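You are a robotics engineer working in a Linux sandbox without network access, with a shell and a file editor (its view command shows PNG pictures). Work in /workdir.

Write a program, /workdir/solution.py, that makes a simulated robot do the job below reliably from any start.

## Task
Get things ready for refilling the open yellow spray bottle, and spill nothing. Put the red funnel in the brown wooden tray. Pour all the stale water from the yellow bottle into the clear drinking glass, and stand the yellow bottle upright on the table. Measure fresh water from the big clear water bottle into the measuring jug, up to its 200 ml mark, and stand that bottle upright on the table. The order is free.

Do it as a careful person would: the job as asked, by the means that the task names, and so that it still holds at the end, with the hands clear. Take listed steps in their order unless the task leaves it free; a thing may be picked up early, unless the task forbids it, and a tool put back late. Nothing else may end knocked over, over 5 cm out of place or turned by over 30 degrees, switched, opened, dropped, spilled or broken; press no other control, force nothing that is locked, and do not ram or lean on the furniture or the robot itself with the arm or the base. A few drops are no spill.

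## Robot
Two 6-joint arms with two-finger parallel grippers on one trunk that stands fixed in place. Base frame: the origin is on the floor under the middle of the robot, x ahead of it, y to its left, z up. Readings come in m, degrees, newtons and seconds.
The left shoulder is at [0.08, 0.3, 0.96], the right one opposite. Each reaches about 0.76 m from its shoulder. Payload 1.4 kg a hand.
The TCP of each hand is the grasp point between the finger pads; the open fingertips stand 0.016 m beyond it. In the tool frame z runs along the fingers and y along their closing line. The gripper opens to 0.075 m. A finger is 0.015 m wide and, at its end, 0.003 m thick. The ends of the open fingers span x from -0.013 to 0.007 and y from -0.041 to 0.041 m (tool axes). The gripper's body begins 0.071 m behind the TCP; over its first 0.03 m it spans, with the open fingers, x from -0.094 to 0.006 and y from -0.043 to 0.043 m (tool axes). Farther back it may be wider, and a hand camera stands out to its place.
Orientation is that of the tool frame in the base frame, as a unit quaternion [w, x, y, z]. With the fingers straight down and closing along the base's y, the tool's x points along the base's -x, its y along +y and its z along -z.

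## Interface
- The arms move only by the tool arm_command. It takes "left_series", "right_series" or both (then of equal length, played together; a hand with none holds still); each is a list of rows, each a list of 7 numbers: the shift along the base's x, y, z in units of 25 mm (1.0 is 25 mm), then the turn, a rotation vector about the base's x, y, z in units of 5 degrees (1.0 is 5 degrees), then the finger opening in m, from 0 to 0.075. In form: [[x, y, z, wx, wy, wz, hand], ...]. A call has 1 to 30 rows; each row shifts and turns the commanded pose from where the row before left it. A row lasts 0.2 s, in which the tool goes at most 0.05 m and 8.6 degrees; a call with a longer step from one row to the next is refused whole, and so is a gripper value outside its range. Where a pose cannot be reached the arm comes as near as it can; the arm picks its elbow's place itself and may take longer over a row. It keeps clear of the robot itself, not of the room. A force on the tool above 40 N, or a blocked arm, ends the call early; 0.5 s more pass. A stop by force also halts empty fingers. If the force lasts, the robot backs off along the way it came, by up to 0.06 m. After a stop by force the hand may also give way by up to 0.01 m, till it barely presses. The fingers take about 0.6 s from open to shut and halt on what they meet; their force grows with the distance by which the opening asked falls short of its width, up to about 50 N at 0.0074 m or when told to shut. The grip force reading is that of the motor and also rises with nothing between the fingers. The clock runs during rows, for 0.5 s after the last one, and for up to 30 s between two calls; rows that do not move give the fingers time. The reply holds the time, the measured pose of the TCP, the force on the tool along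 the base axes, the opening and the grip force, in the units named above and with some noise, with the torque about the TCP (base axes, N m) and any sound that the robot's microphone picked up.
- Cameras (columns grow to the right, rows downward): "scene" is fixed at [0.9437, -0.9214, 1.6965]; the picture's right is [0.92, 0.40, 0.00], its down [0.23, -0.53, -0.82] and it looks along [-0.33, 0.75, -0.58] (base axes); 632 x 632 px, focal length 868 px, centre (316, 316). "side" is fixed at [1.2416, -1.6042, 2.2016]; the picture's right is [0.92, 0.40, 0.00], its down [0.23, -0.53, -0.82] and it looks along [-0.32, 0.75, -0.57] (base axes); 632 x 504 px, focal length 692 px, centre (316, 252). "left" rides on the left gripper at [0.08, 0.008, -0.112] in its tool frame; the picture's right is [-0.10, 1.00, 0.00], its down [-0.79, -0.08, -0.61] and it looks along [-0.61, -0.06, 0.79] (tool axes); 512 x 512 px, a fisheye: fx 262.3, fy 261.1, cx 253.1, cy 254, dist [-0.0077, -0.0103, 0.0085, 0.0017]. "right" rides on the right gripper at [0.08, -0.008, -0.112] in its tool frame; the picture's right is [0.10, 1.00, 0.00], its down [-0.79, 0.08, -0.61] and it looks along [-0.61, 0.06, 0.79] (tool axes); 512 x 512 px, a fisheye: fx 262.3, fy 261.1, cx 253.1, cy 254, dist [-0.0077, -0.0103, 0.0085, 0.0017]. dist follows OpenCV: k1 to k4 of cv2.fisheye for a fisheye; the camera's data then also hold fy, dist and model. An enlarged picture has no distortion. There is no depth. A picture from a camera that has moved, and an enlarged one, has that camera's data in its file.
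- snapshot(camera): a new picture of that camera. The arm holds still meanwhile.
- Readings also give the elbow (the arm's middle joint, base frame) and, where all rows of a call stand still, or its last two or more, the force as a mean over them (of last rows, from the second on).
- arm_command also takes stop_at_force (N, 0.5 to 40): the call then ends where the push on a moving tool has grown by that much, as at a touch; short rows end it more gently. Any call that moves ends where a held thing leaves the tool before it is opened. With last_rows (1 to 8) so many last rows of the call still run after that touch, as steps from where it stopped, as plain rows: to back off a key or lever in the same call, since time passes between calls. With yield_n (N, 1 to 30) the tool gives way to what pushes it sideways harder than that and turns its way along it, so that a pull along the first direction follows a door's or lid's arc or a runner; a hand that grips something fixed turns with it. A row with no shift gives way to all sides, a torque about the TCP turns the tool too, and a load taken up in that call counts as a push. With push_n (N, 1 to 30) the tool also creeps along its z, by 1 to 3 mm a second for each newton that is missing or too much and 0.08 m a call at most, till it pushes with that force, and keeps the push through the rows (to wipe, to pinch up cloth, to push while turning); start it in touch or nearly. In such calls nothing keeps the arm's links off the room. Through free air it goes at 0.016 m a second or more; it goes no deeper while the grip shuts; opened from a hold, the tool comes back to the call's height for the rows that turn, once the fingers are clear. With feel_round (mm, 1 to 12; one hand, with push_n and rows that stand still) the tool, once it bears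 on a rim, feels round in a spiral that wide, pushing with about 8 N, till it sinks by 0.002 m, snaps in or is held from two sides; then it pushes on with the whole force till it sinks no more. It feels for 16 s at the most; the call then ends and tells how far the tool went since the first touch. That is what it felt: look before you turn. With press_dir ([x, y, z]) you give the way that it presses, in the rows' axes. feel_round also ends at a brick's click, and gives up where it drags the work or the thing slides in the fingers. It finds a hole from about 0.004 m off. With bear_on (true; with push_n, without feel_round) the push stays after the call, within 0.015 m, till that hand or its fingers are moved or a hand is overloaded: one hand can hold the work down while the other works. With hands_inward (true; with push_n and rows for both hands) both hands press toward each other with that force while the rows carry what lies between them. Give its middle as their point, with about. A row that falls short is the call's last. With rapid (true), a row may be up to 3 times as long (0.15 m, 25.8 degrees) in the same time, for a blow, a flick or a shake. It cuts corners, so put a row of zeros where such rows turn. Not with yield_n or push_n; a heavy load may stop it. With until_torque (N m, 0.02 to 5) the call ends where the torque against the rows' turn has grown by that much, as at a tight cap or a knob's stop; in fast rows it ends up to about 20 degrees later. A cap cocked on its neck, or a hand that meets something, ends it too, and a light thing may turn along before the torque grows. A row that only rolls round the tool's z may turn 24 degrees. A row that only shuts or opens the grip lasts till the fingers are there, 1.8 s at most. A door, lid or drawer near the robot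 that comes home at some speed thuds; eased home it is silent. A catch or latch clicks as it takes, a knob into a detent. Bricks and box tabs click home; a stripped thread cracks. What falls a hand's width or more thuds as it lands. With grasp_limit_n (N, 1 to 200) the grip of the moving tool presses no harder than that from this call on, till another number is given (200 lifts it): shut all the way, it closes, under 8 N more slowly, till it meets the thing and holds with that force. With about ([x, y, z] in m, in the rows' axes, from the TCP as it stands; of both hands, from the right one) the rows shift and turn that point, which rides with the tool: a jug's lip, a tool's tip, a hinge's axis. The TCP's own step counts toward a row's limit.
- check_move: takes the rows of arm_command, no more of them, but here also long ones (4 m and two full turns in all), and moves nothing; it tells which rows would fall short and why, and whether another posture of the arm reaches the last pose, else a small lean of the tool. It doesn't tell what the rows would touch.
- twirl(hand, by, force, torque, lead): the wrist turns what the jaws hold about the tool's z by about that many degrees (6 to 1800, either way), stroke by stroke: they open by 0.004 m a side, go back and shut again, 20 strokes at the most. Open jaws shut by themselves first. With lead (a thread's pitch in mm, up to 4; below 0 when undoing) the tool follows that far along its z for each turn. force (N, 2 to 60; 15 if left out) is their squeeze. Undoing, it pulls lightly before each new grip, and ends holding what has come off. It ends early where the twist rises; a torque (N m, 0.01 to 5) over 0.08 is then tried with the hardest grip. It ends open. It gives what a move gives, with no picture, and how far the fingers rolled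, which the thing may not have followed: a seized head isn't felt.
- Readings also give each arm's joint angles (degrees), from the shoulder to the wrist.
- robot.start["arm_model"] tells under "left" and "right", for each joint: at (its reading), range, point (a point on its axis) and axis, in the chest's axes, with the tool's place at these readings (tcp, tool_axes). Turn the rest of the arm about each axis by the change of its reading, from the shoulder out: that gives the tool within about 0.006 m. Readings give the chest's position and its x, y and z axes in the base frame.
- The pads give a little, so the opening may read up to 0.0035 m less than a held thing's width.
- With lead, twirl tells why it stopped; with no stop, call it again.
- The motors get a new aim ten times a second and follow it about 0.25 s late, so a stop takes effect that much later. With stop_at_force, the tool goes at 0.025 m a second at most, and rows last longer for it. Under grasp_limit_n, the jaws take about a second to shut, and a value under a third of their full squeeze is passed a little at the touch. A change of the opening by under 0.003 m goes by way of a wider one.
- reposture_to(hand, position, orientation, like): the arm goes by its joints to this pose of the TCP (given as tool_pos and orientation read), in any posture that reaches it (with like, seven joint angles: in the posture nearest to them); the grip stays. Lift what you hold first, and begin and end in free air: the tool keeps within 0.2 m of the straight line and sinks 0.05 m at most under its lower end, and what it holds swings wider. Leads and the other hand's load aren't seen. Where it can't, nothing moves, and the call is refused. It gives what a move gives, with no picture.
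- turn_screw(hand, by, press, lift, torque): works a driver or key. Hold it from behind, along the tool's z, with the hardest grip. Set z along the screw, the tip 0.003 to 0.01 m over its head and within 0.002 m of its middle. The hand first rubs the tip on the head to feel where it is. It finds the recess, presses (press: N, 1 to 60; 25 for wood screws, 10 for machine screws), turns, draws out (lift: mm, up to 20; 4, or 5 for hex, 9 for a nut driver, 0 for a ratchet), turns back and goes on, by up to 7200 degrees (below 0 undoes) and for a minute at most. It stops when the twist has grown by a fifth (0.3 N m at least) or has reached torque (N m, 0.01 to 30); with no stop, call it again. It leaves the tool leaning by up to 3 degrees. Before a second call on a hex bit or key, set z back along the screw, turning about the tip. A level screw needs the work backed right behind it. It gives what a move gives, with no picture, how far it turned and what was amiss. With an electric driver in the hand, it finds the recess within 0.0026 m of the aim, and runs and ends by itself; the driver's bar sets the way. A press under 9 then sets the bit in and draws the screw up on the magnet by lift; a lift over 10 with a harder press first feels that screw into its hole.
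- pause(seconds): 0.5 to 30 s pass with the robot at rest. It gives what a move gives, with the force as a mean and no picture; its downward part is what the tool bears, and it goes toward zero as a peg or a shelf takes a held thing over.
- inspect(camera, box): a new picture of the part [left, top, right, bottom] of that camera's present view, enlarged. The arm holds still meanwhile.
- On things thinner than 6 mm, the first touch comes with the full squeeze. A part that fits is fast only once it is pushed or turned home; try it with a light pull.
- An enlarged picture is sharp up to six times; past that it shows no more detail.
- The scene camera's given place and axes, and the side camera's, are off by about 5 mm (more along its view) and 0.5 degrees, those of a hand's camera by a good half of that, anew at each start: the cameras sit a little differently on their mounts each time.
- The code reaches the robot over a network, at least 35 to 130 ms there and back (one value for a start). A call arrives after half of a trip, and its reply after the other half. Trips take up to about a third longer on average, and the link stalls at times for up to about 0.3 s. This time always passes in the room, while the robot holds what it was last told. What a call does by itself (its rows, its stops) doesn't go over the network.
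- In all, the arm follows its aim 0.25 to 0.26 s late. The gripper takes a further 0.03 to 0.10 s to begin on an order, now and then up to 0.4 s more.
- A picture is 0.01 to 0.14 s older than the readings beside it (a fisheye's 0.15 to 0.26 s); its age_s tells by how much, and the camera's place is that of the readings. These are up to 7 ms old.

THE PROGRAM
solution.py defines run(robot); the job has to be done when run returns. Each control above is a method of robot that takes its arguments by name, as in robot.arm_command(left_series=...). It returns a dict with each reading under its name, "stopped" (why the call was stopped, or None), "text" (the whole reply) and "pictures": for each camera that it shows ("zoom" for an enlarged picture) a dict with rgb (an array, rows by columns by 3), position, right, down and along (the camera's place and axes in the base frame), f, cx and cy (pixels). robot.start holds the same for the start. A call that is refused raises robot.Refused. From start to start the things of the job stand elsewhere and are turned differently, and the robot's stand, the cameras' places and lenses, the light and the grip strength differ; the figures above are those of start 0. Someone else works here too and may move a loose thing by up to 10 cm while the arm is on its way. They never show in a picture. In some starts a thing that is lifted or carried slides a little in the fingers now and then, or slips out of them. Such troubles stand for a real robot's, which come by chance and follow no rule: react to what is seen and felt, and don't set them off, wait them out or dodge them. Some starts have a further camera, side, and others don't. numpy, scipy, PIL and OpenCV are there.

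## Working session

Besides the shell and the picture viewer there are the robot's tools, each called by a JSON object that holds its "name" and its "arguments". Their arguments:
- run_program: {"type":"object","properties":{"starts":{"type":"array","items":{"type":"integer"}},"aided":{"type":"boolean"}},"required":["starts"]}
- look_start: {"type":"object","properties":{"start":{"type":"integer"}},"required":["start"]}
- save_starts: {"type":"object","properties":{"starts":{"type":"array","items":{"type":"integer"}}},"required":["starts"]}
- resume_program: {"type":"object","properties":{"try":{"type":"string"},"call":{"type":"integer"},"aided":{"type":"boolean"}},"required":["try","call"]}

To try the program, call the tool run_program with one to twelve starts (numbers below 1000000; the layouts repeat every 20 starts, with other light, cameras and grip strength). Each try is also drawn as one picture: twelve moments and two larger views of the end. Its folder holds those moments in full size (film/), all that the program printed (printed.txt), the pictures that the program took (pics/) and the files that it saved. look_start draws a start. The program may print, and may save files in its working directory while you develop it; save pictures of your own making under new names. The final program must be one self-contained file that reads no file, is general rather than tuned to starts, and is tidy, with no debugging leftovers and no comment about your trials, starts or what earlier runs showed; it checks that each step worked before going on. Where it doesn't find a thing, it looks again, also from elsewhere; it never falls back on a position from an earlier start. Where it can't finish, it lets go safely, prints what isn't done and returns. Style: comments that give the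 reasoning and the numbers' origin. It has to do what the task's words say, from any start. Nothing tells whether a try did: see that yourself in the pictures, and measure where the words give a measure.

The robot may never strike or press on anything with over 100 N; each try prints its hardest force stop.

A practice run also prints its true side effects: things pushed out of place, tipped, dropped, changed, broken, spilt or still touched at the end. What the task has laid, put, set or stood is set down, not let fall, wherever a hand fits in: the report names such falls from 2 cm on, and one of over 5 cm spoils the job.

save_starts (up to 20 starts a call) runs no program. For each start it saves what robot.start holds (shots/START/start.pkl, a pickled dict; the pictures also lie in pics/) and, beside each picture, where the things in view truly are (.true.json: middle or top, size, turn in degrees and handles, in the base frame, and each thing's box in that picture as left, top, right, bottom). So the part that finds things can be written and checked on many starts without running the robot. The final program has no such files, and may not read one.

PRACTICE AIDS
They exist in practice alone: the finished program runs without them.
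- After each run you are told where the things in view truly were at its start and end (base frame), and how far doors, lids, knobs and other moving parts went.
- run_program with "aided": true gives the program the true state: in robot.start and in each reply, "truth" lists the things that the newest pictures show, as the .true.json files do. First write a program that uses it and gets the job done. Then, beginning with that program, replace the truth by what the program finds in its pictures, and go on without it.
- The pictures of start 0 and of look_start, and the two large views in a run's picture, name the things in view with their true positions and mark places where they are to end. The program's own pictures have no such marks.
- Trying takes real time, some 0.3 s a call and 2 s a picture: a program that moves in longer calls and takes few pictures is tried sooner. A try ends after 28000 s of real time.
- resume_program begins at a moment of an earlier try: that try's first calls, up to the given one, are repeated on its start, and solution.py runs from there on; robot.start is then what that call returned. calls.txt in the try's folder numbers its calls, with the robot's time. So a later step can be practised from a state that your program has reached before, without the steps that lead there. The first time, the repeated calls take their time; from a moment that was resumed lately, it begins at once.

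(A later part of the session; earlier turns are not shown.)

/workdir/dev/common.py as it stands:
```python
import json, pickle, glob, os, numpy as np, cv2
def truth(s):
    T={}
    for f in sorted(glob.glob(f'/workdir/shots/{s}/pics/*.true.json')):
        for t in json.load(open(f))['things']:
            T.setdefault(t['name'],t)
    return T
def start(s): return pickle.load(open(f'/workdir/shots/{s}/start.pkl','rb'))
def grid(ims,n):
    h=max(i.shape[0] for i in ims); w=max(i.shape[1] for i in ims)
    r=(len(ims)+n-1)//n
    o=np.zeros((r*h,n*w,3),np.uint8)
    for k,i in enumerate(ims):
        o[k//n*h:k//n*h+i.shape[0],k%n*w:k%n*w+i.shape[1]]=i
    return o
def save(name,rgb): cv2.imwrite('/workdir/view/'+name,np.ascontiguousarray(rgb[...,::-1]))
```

View /workdir/view/scenes0.png

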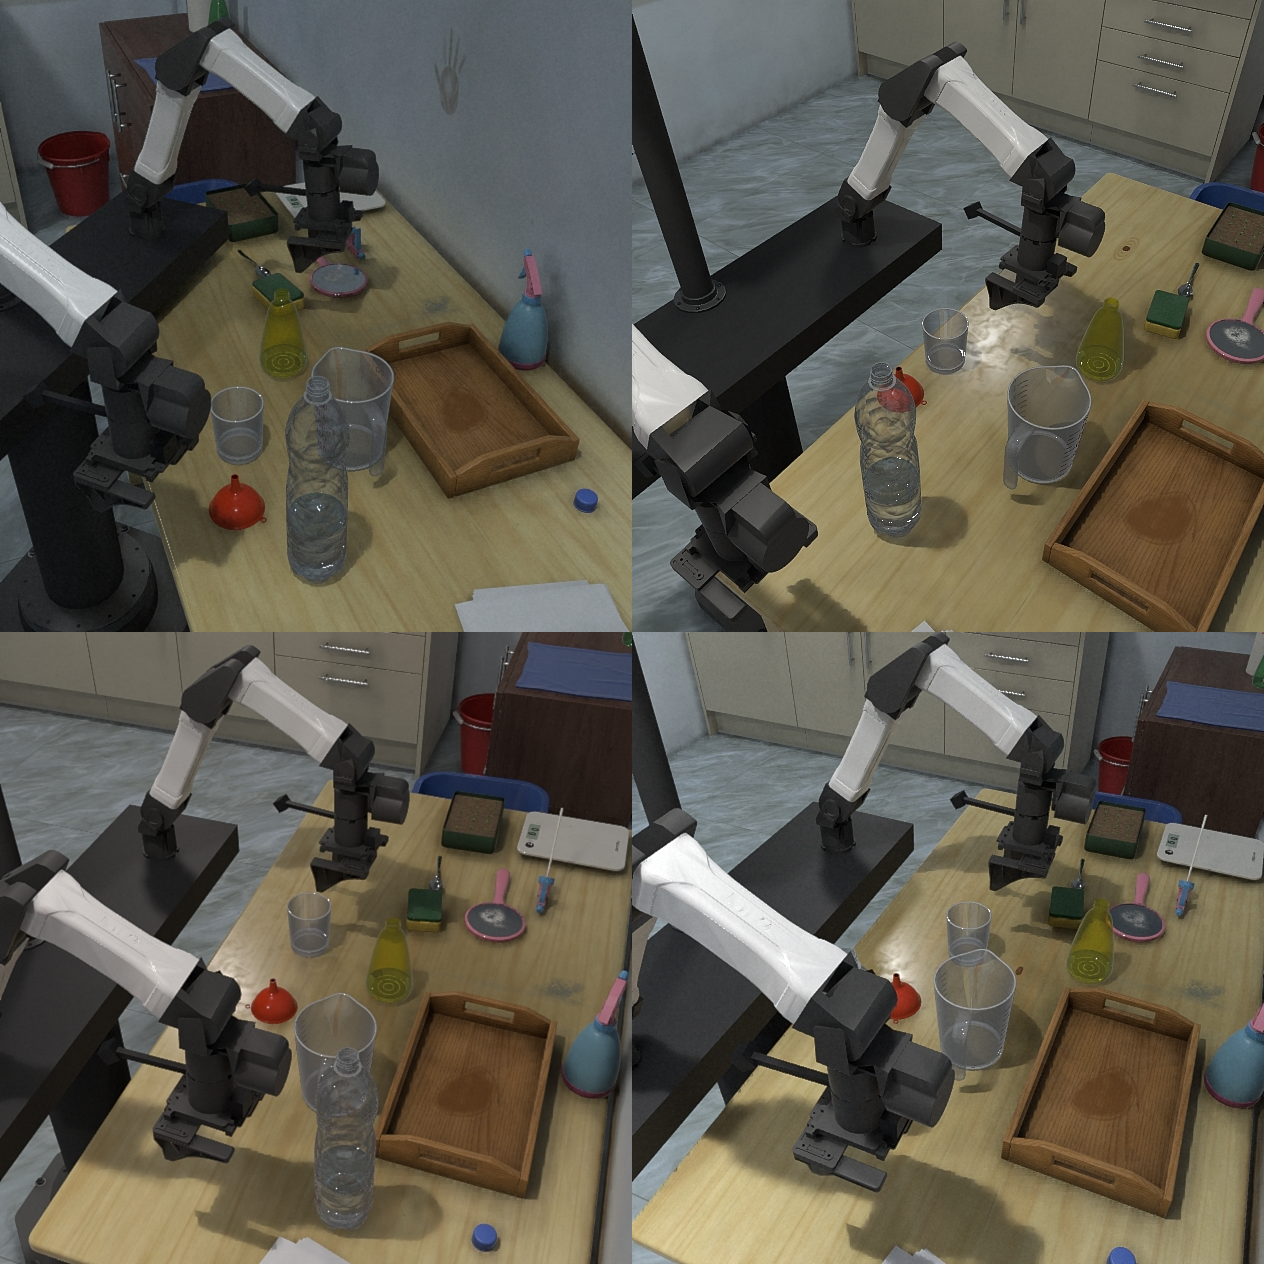

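View /workdir/view/scenes8.png

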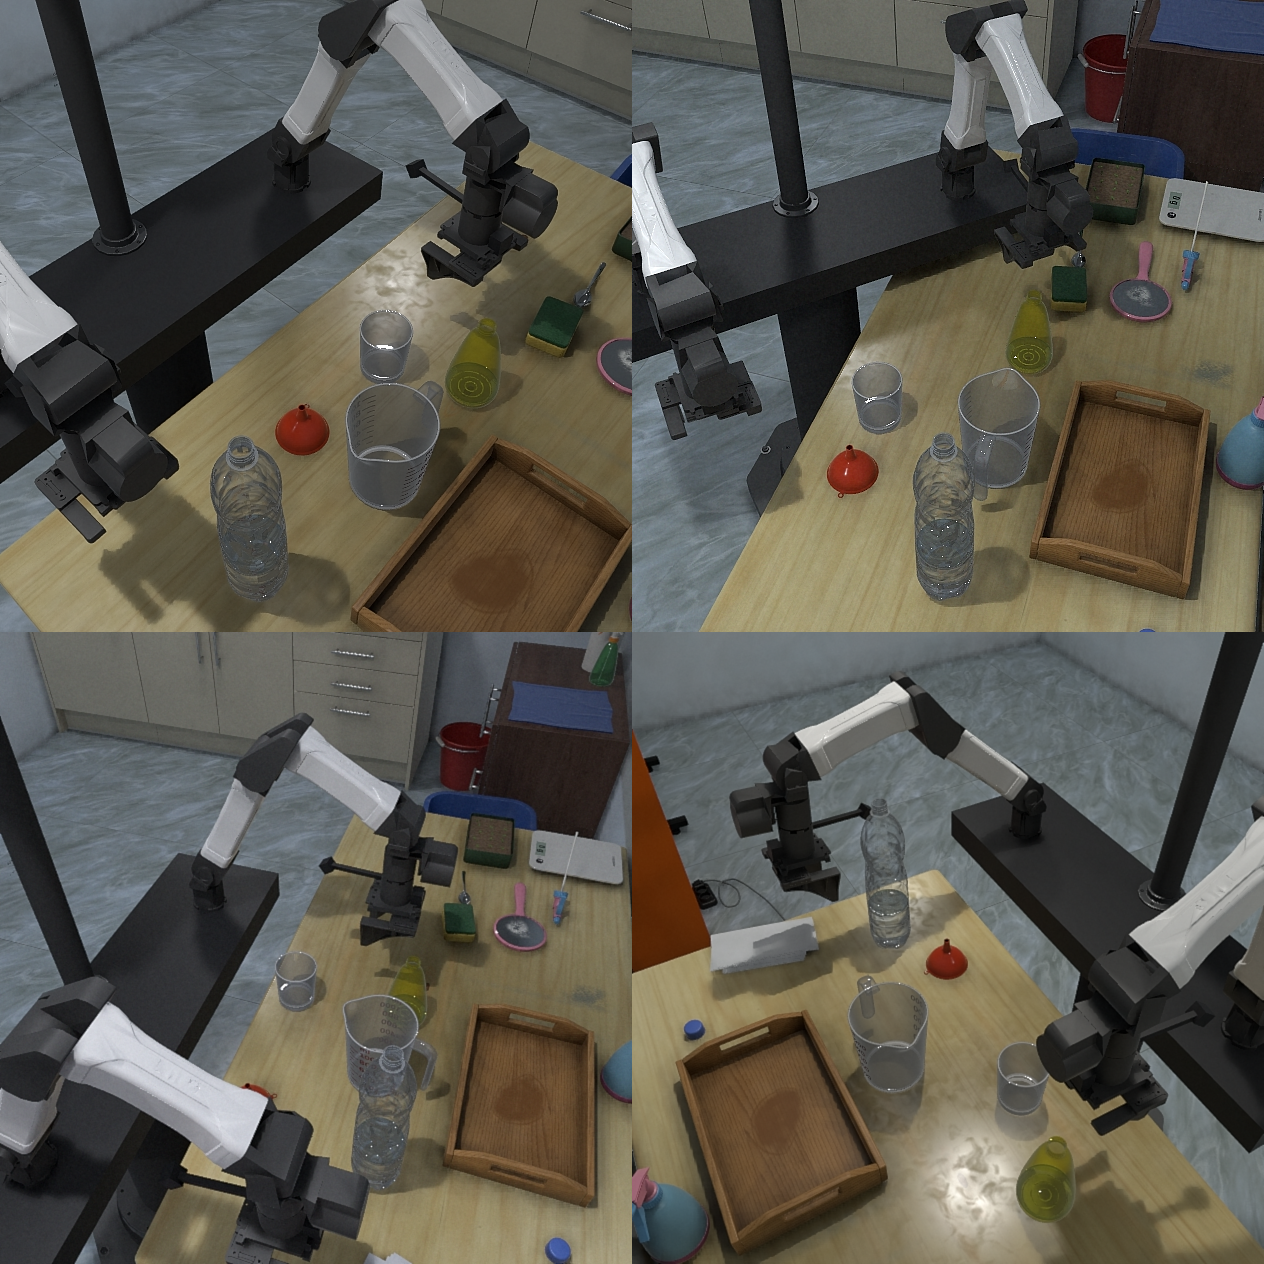

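View /workdir/view/scenes12.png

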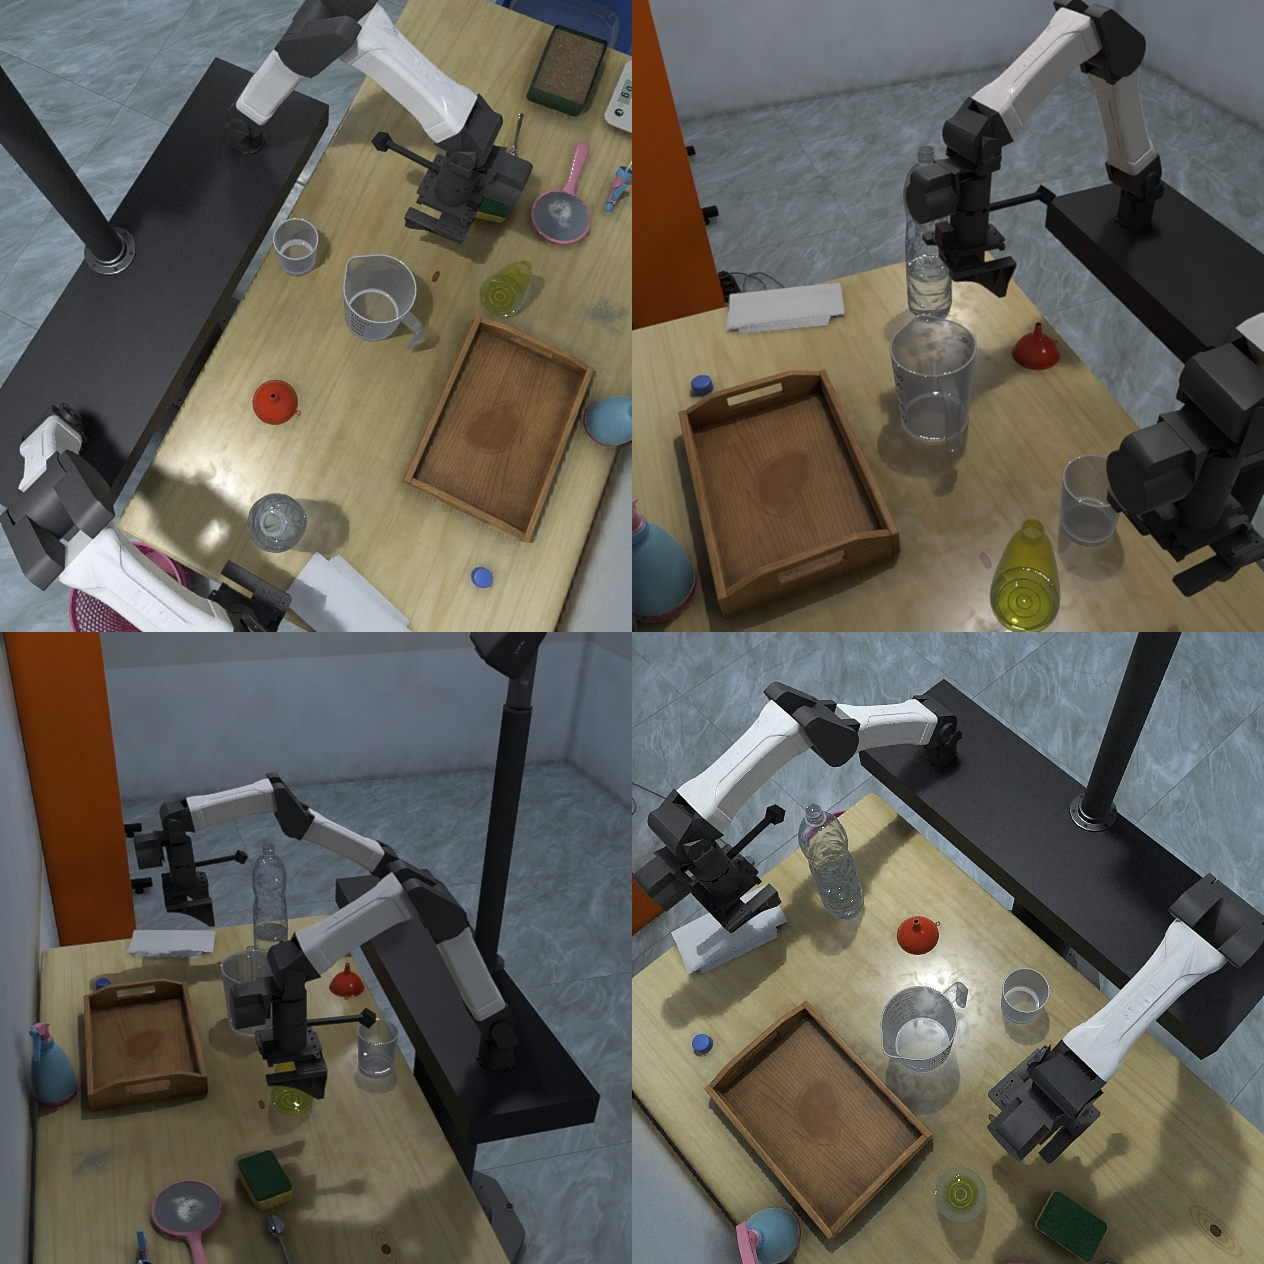

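```bash
cd /workdir/dev; python3 -c "
from common import *
for s in range(20):
    S=start(s)
    print(s, S['left_tool_pos'],S['left_orientation'],S['right_tool_pos'],S['right_orientation'],S['right_joint angles'], S['pictures']['side']['position'],S['pictures']['side']['f'])
save('sides.png',grid([start(s)['pictures']['side']['rgb'] for s in (1,3,11,12,14,15)],2))
im=start(1)['pictures']['scene']['rgb']
save('z1.png',cv2.resize(im[280:560,200:520],None,fx=4,fy=4,interpolation=cv2.INTER_CUBIC))
"
```

```text
0 [0.3937, 0.3011, 0.8886] [-0.006, 0.001, 1.0, 0.002] [0.3974, -0.3005, 0.8843] [0.001, -0.001, 1.0, 0.003] [-0.2, 26.8, 0.0, 93.3, 59.8, 89.7, -0.3] [ 1.2416 -1.6042  2.2016] 692.4
1 [0.3982, 0.3005, 0.8858] [0.002, 0.0, 1.0, -0.003] [0.3975, -0.2999, 0.8845] [0.001, -0.002, 1.0, 0.003] [-0.1, 26.8, 0.0, 93.3, 59.8, 89.7, -0.3] [0.2259 1.2167 2.158 ] 692.4
2 [0.3973, 0.298, 0.886] [0.001, 0.004, 1.0, -0.003] [0.3986, -0.3031, 0.8848] [0.003, 0.0, 1.0, -0.003] [-0.3, 26.7, 0.0, 93.3, 59.6, 90.4, -0.3] [0.0587 1.1964 2.055 ] 692.4
3 [0.3989, 0.2974, 0.8861] [0.004, 0.005, 1.0, -0.004] [0.399, -0.3015, 0.8842] [0.003, -0.003, 1.0, -0.003] [0.0, 26.8, 0.0, 93.3, 59.5, 90.3, -0.3] [0.4292 1.2936 2.0173] 692.4
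4 [0.3975, 0.2974, 0.8859] [0.002, 0.004, 1.0, -0.003] [0.3979, -0.3003, 0.8844] [0.002, -0.002, 1.0, 0.002] [-0.1, 26.8, 0.0, 93.3, 59.8, 89.8, -0.3] [ 0.4336 -0.1789  1.899 ] 635.8
5 [0.3968, 0.2988, 0.8851] [0.0, 0.003, 1.0, -0.004] [0.3974, -0.3029, 0.8845] [0.001, 0.001, 1.0, -0.004] [-0.3, 26.8, 0.0, 93.3, 59.8, 90.4, -0.2] [ 0.0634 -0.3989  1.7058] 543.4
6 [0.3942, 0.2973, 0.8911] [-0.006, 0.004, 1.0, -0.003] [0.3963, -0.3001, 0.8853] [-0.001, -0.004, 1.0, -0.003] [0.2, 26.7, 0.0, 93.3, 60.1, 90.3, -0.3] [ 0.2096 -0.8982  2.3167] 692.4
7 [0.3988, 0.299, 0.8867] [0.003, 0.004, 1.0, -0.003] [0.3997, -0.3025, 0.886] [0.006, 0.0, 1.0, -0.003] [-0.2, 26.6, 0.0, 93.1, 59.6, 90.3, -0.3] [0.4228 1.02   1.7944] 692.4
8 [0.3977, 0.3, 0.886] [0.002, 0.003, 1.0, 0.003] [0.3068, -0.3002, 0.8847] [0.003, 0.001, 1.0, 0.004] [-0.3, 7.9, 0.0, 118.3, 53.5, 89.6, -0.2] [ 0.3523 -0.7775  1.9594] 692.4
9 [0.3074, 0.3025, 0.8848] [0.004, 0.001, 1.0, 0.004] [0.3974, -0.2999, 0.884] [0.0, -0.001, 1.0, 0.004] [-0.2, 26.8, 0.0, 93.3, 59.8, 89.6, -0.3] [ 0.68   -0.4911  1.694 ] 631.2
10 [0.3969, 0.2994, 0.885] [0.0, 0.006, 1.0, 0.003] [0.3969, -0.2978, 0.8842] [0.0, -0.005, 1.0, 0.003] [0.2, 26.8, 0.0, 93.4, 59.8, 89.7, -0.3] [ 0.6497 -0.974   2.3205] 692.4
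11 [0.3068, 0.3026, 0.8926] [0.004, 0.0, 1.0, 0.004] [0.4984, -0.3001, 0.8918] [0.008, -0.003, 1.0, -0.002] [0.1, 51.6, 0.0, 50.2, 77.3, 90.2, -0.3] [ 0.3731 -0.2745  1.8408] 604.1
12 [0.3973, 0.3025, 0.8848] [0.001, 0.0, 1.0, 0.004] [0.3789, -0.4088, 0.883] [0.0, -0.006, 1.0, -0.003] [-16.5, 26.3, 0.0, 94.5, 59.2, 90.3, -17.1] [0.4987 0.3094 2.2123] 675.6
13 [0.3963, 0.3026, 0.8859] [-0.001, 0.0, 1.0, 0.004] [0.3882, -0.2211, 0.8856] [0.003, -0.001, 1.0, 0.004] [11.8, 26.3, 0.0, 93.8, 59.6, 89.6, 11.7] [ 0.7726 -1.0109  1.786 ] 692.4
14 [0.3978, 0.2996, 0.8845] [0.002, 0.004, 1.0, 0.003] [0.4973, -0.302, 0.8843] [0.002, -0.002, 1.0, -0.004] [-0.1, 52.1, 0.0, 51.1, 76.6, 90.4, -0.3] [0.4374 0.3122 1.8774] 573.4
15 [0.3963, 0.2974, 0.8841] [-0.002, 0.004, 1.0, -0.004] [0.4971, -0.3011, 0.8739] [0.001, 0.0, 1.0, 0.003] [-0.3, 52.2, 0.0, 53.3, 74.4, 89.6, -0.3] [ 0.3348 -0.2377  1.852 ] 633.7
16 [0.397, 0.2997, 0.8858] [0.001, 0.004, 1.0, 0.003] [0.3987, -0.3009, 0.8845] [0.004, 0.0, 1.0, 0.002] [-0.3, 26.7, 0.0, 93.3, 59.5, 89.7, -0.2] [0.4821 0.1765 1.8981] 564.3
17 [0.3989, 0.3018, 0.8853] [0.004, 0.002, 1.0, 0.004] [0.3974, -0.3025, 0.8843] [0.0, -0.001, 1.0, -0.003] [-0.2, 26.8, 0.0, 93.3, 59.9, 90.4, -0.3] [ 1.6962 -0.722   1.8059] 692.4
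18 [0.3935, 0.3002, 0.8909] [-0.008, 0.004, 1.0, 0.004] [0.3955, -0.2986, 0.8842] [-0.003, -0.004, 1.0, 0.003] [0.1, 26.8, 0.0, 93.3, 60.2, 89.7, -0.3] [ 0.451  -0.1739  2.2199] 692.4
19 [0.3973, 0.2995, 0.8853] [0.002, 0.005, 1.0, 0.003] [0.3977, -0.3002, 0.8839] [0.001, -0.001, 1.0, 0.003] [-0.2, 26.9, 0.0, 93.3, 59.7, 89.7, -0.3] [ 0.4707 -1.0564  2.2337] 692.4
```

View /workdir/view/scenes4.png

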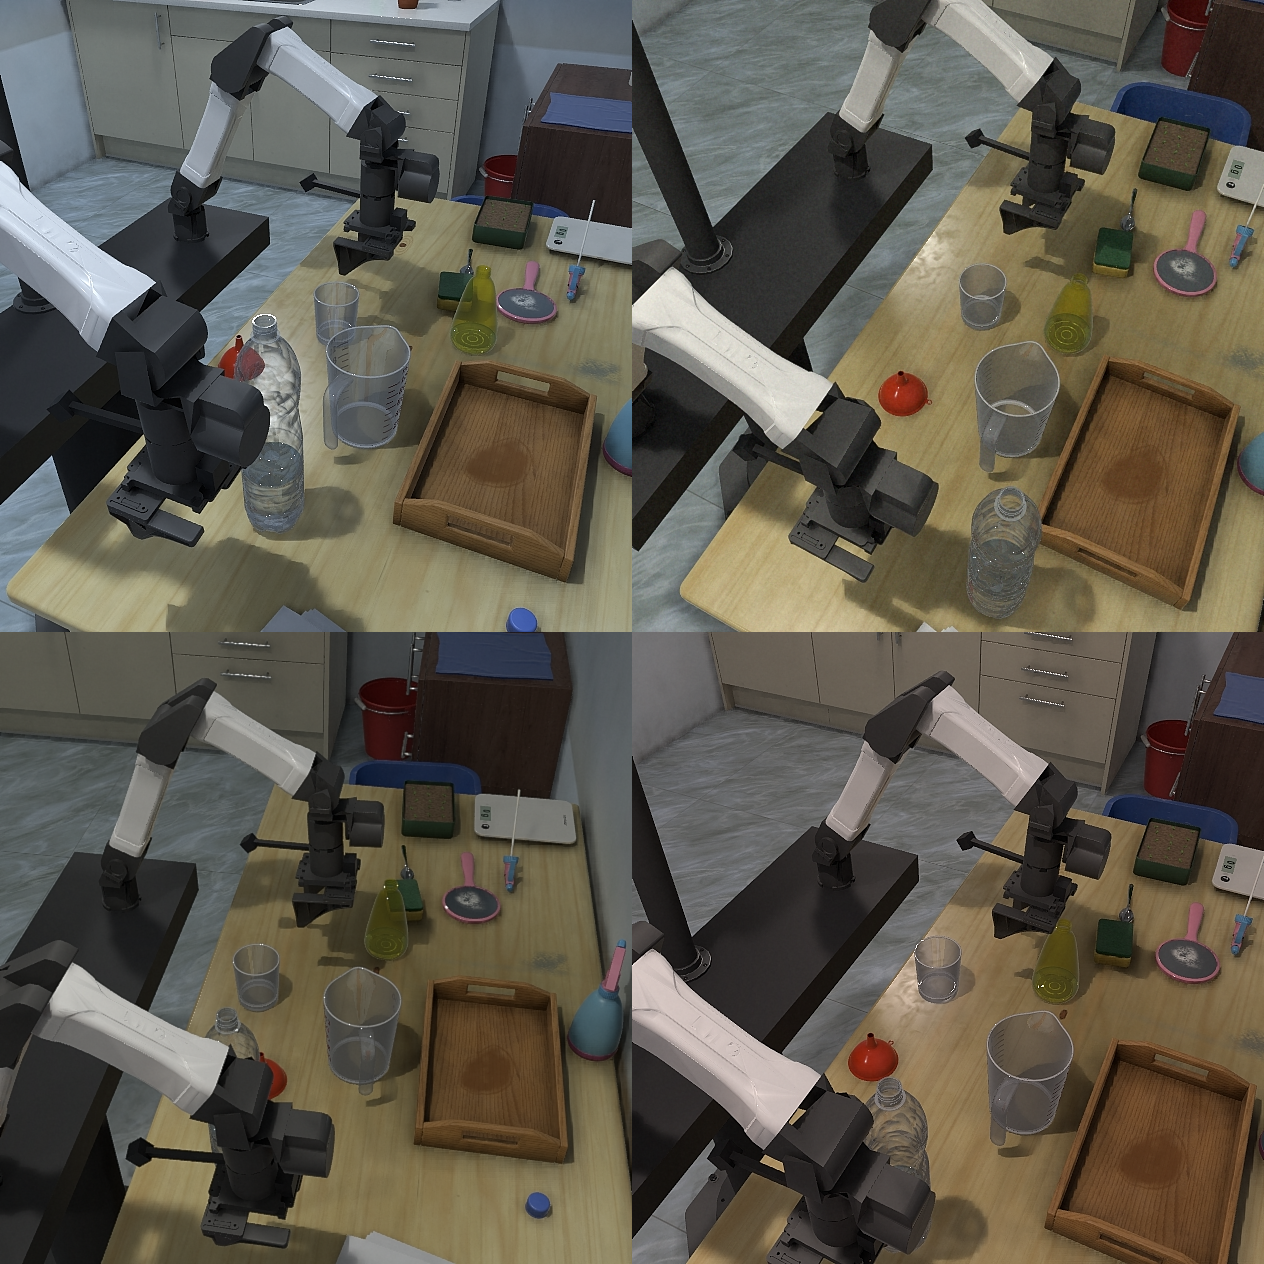

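View /workdir/view/scenes16.png

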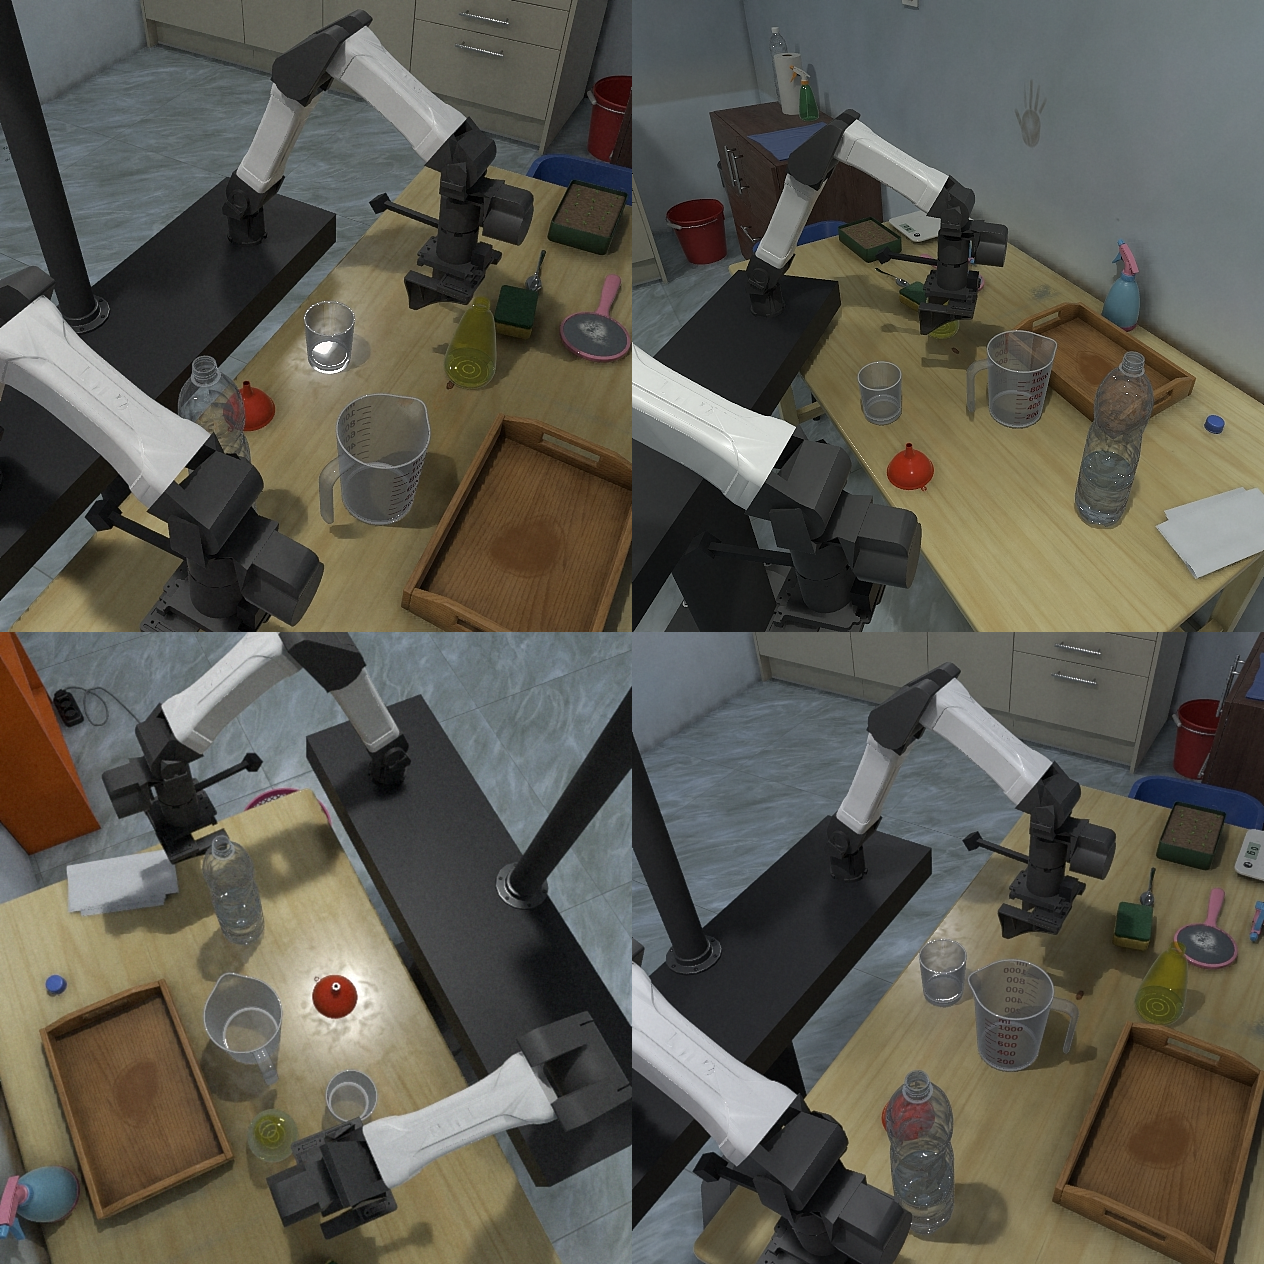

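View /workdir/view/sides.png

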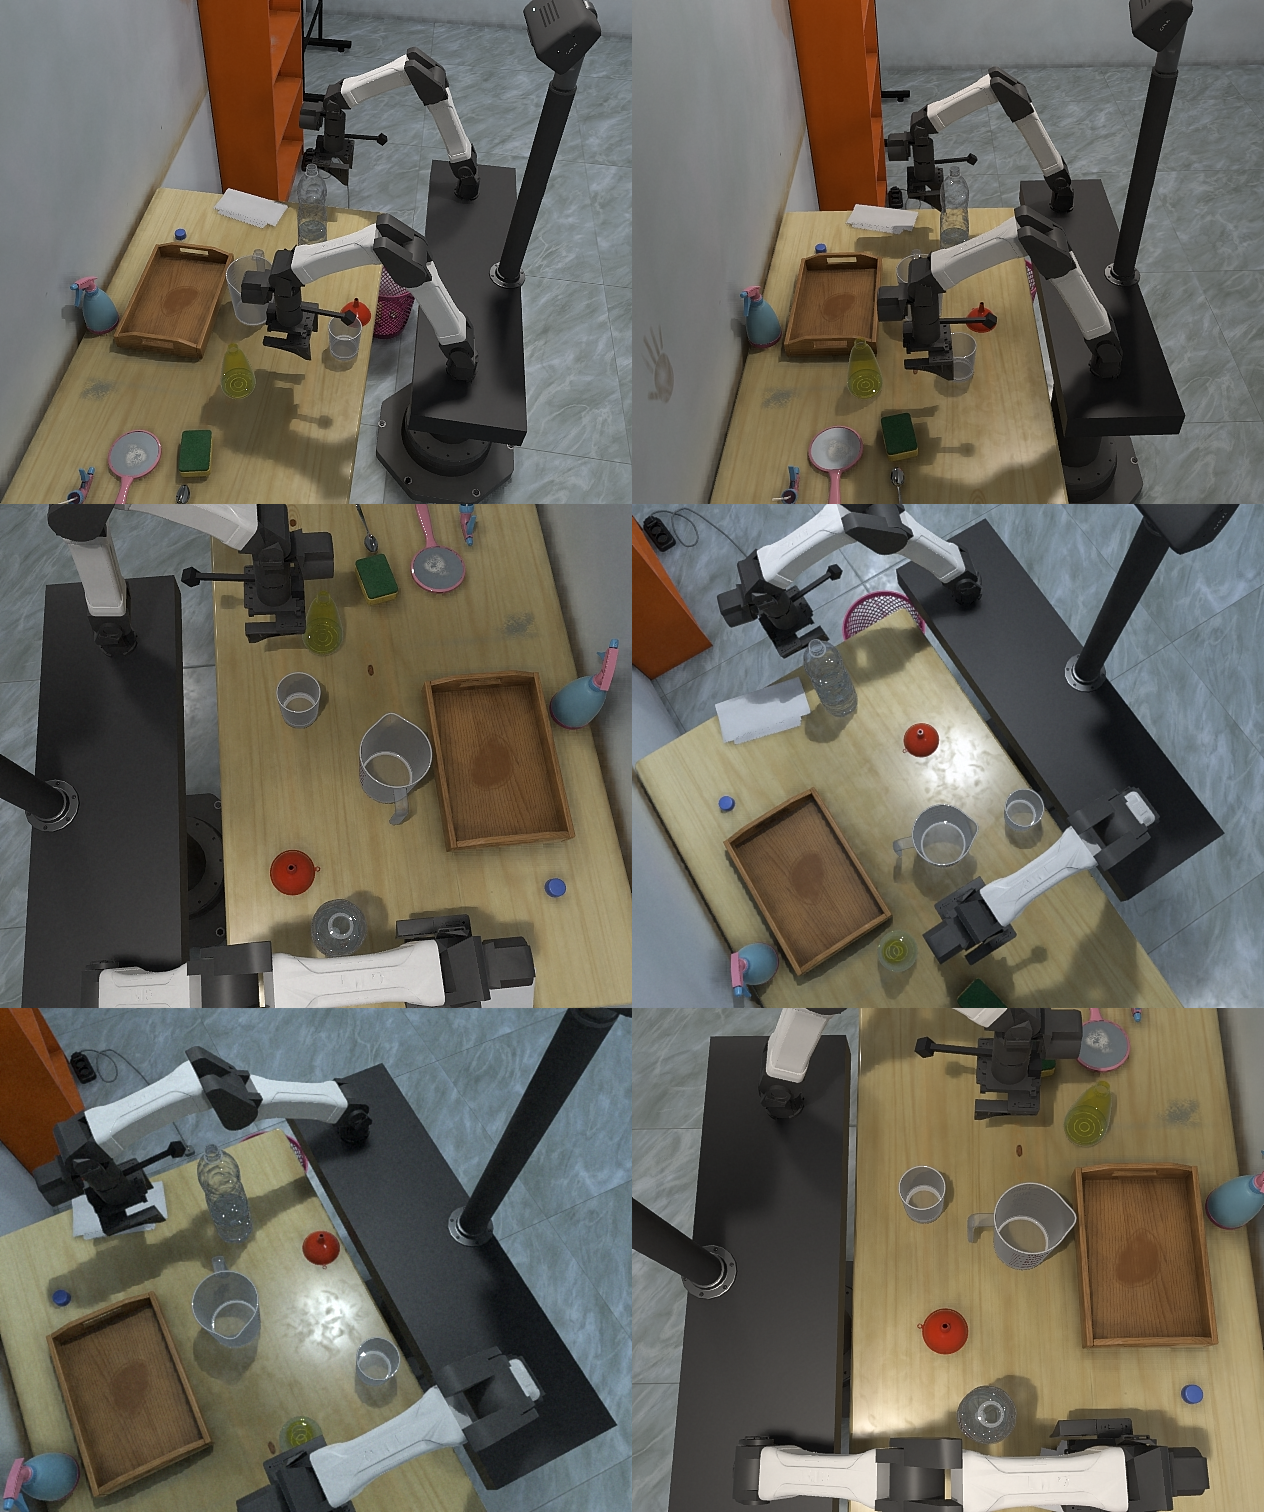

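```bash
cd /workdir; cat > solution.py <<'EOF'
import numpy as np, time, pickle, os, sys
def proj(c,P):
    d=np.asarray(P)-c['position']
    return np.array([c['cx']+c['f']*d@c['right']/(d@c['along']), c['cy']+c['f']*d@c['down']/(d@c['along'])])
def run(robot):
    print(os.getcwd(), sys.version, os.cpu_count(), [a for a in dir(robot) if not a.startswith('_')])
    print(robot.start.keys())
    T={t['name']:t for t in robot.start['truth']} if isinstance(robot.start['truth'],list) else robot.start['truth']
    print(T)
    out=[]
    t0=time.time()
    r=robot.arm_command(left_series=[[0,0,1,0,0,0,0.075]]*4,right_series=[[0,0,1,0,0,0,0.075]]*4)
    print(time.time()-t0, r['text'], list(r.get('pictures',{})), r.keys())
    out.append(r)
    for cam in ('scene','side'):
        c=robot.start['pictures'][cam]
        for n,h in (('funnel',.07),('yellow spray bottle',.10),('tumbler',.075),('big water bottle',.17),('measuring jug',.12)):
            P=np.array(T[n]['centre']); u=proj(c,P); s=c['f']*h/((P-c['position'])@c['along'])
            t0=time.time()
            try:
                r=robot.inspect(camera=cam,box=[int(u[0]-s),int(u[1]-s),int(u[0]+s),int(u[1]+s)])
            except robot.Refused as e:
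                print('refused',e); continue
            print(cam,n,time.time()-t0,r['time'] if 'time' in r else None,{k:{a:(b if a!='rgb' else b.shape) for a,b in v.items()} for k,v in r['pictures'].items()})
            out.append(r)
    print(r['text'])
    for cam in ('left','right'):
        r=robot.inspect(camera=cam,box=[128,128,384,384]); out.append(r)
        print({k:{a:(b if a!='rgb' else b.shape) for a,b in v.items()} for k,v in r['pictures'].items()})
    r=robot.check_move(left_series=[[8,0,1,0,0,0,0.075]]*2); print(r)
    pickle.dump(out,open('out.pkl','wb'))
EOF
```

```text
(no output)
```

{"name": "run_program", "arguments": {"starts": [1], "aided": true}}

```text
start 1: the program ran to its end; ended at 3 s after 14 calls; force stops 0; side effects: none; picture: runs/002_start1/film.png
truly, at the start (base frame, m): funnel middle [0.324, 0.103, 0.782], turned 10.0 degrees; tray top [0.78, 0.14, 0.759], turned -90.0 degrees; yellow spray bottle middle [0.564, 0.36, 0.827], turned 10.0 degrees; tumbler middle [0.333, 0.213, 0.796], turned -99.0 degrees; pine table top [0.628, 0.35, 0.75], turned -90.0 degrees; big water bottle middle [0.465, -0.09, 0.908], turned -143.0 degrees; measuring jug middle [0.58, 0.115, 0.822], turned -90.0 degrees; paper towel middle [0.679, -0.249, 0.757], its own corners [[0.592, -0.184, 0.754], [0.591, -0.186, 0.755], [0.785, -0.229, 0.757], [0.785, -0.228, 0.756]], 54% lying open; paper towel middle [0.678, -0.247, 0.755], its own corners [[0.591, -0.183, 0.752], [0.591, -0.183, 0.753], [0.784, -0.226, 0.755], [0.784, -0.226, 0.755]], 54% lying open; paper towel middle [0.686, -0.233, 0.751], its own corners [[0.626, -0.171, 0.75], [0.626, -0.171, 0.751], [0.77, -0.211, 0.751], [0.77, -0.211, 0.75]], 54%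 lying open; paper towel middle [0.687, -0.235, 0.752], its own corners [[0.625, -0.173, 0.752], [0.625, -0.174, 0.752], [0.772, -0.213, 0.752], [0.772, -0.213, 0.751]], 55% lying open; paper towel middle [0.692, -0.246, 0.754], its own corners [[0.618, -0.18, 0.754], [0.618, -0.18, 0.755], [0.79, -0.227, 0.754], [0.79, -0.227, 0.753]], 54% lying open; paper towel middle [0.694, -0.244, 0.753], its own corners [[0.622, -0.175, 0.753], [0.622, -0.175, 0.753], [0.792, -0.23, 0.751], [0.792, -0.229, 0.75]], 54% lying open; sponge middle [0.61, 0.55, 0.766]; wooden tray middle [0.78, 0.14, 0.781], turned -90.0 degrees; teaspoon middle [0.605, 0.69, 0.757], turned -82.0 degrees
truly, at the end (base frame, m): funnel middle [0.324, 0.103, 0.782], turned 10.0 degrees; tray top [0.78, 0.14, 0.759], turned -90.0 degrees; yellow spray bottle middle [0.564, 0.36, 0.827], turned 10.0 degrees; tumbler middle [0.333, 0.213, 0.796], turned -99.0 degrees; pine table top [0.628, 0.35, 0.75], turned -90.0 degrees; big water bottle middle [0.465, -0.09, 0.908], turned -143.0 degrees; measuring jug middle [0.58, 0.115, 0.822], turned -90.0 degrees; paper towel middle [0.679, -0.249, 0.757], its own corners [[0.592, -0.184, 0.754], [0.591, -0.186, 0.755], [0.785, -0.229, 0.757], [0.785, -0.228, 0.756]], 54% lying open; paper towel middle [0.678, -0.247, 0.755], its own corners [[0.591, -0.183, 0.752], [0.591, -0.183, 0.753], [0.784, -0.226, 0.755], [0.784, -0.226, 0.755]], 54% lying open; paper towel middle [0.687, -0.235, 0.752], its own corners [[0.625, -0.173, 0.752], [0.625, -0.174, 0.752], [0.772, -0.213, 0.752], [0.772, -0.213, 0.751]], 55% lying open; paper towel middle [0.686, -0.233, 0.751], its own corners [[0.626, -0.171, 0.75], [0.626, -0.171, 0.751], [0.77, -0.211, 0.751], [0.77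, -0.211, 0.75]], 54% lying open; paper towel middle [0.692, -0.246, 0.754], its own corners [[0.618, -0.18, 0.754], [0.618, -0.18, 0.755], [0.79, -0.227, 0.754], [0.79, -0.227, 0.753]], 54% lying open; paper towel middle [0.694, -0.244, 0.753], its own corners [[0.622, -0.175, 0.753], [0.622, -0.175, 0.753], [0.792, -0.23, 0.751], [0.792, -0.229, 0.75]], 54% lying open; sponge middle [0.61, 0.55, 0.766]
oot_top_z': [0.75, 0.842]}, {'name': 'pine table', 'top': [0.628, 0.35, 0.75], 'size': [1.26, 0.68], 'yaw': -90.0}, {'name': 'big water bottle', 'centre': [0.465, -0.09, 0.908], 'size': [0.078, 0.078, 0.316], 'yaw': -143.0, 'tilt': 0, 'foot_top_z': [0.75, 1.065]}, {'name': 'measuring jug', 'centre': [0.58, 0.115, 0.822], 'size': [0.173, 0.12, 0.145], 'yaw': -90.0, 'tilt': 0, 'foot_top_z': [0.75, 0.895], 'handles': [[0.58, 0.035, 0.83]]}, {'name': 'paper towel', 'centre': [0.679, -0.249, 0.757], 'corners': [[0.785, -0.228, 0.756], [0.592, -0.184, 0.754], [0.571, -0.275, 0.754], [0.764, -0.319, 0.757]], 'top_z': 0.761, 'own_corners': [[0.592, -0.184, 0.754], [0.591, -0.186, 0.755], [0.785, -0.229, 0.757], [0.785, -0.228, 0.756]], 'lies_open': 0.54}, {'name': 'paper towel', 'centre': [0.678, -0.247, 0.755], 'corners': [[0.784, -0.226, 0.755], [0.591, -0.183, 0.752], [0.571, -0.274, 0.75], [0.764, -0.317, 0.754]], 'top_z': 0.756, 'own_corners': [[0.591, -0.183, 0.752], [0.591, -0.183, 0.753], [0.784, -0.226, 0.755], [0.784, -0.226, 0.755]], 'lies_open': 0.54}, {'name': 'paper towel', 'centre': [0.687, -0.235, 0.752], 'corners': [[0.772, -0.213, 0.751], [0.625, -0.173, 0.752], [0.601, -0.263, 0.751], [0.748, -0.302, 0.751]], 'top_z': 0.752, 'own_corners': [[0.625, -0.173, 0.752], [0.625, -0.174, 0.752], [0.772, -0.213, 0.752], [0.772, -0.213, 0.751]], 'lies_open': 0.55}, {'name':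 'paper towel', 'centre': [0.686, -0.233, 0.751], 'corners': [[0.77, -0.211, 0.75], [0.626, -0.171, 0.75], [0.601, -0.261, 0.75], [0.745, -0.301, 0.75]], 'top_z': 0.751, 'own_corners': [[0.626, -0.171, 0.75], [0.626, -0.171, 0.751], [0.77, -0.211, 0.751], [0.77, -0.211, 0.75]], 'lies_open': 0.54}, {'name': 'paper towel', 'centre': [0.692, -0.246, 0.754], 'corners': [[0.79, -0.227, 0.753], [0.618, -0.18, 0.754], [0.594, -0.27, 0.752], [0.765, -0.317, 0.752]], 'top_z': 0.755, 'own_corners': [[0.618, -0.18, 0.754], [0.618, -0.18, 0.755], [0.79, -0.227, 0.754], [0.79, -0.227, 0.753]], 'lies_open': 0.54}, {'name': 'paper towel', 'centre': [0.694, -0.244, 0.753], 'corners': [[0.792, -0.229, 0.75], [0.622, -0.175, 0.753], [0.594, -0.264, 0.752], [0.763, -0.318, 0.75]], 'top_z': 0.754, 'own_corners': [[0.622, -0.175, 0.753], [0.622, -0.175, 0.753], [0.792, -0.23, 0.751], [0.792, -0.229, 0.75]], 'lies_open': 0.54}, {'name': 'sponge', 'centre': [0.61, 0.55, 0.766], 'corners': [[0.649, 0.512, 0.753], [0.63, 0.6, 0.753], [0.571, 0.588, 0.753], [0.59, 0.5, 0.779]], 'top_z': 0.782}], 'pictures': {}}
```

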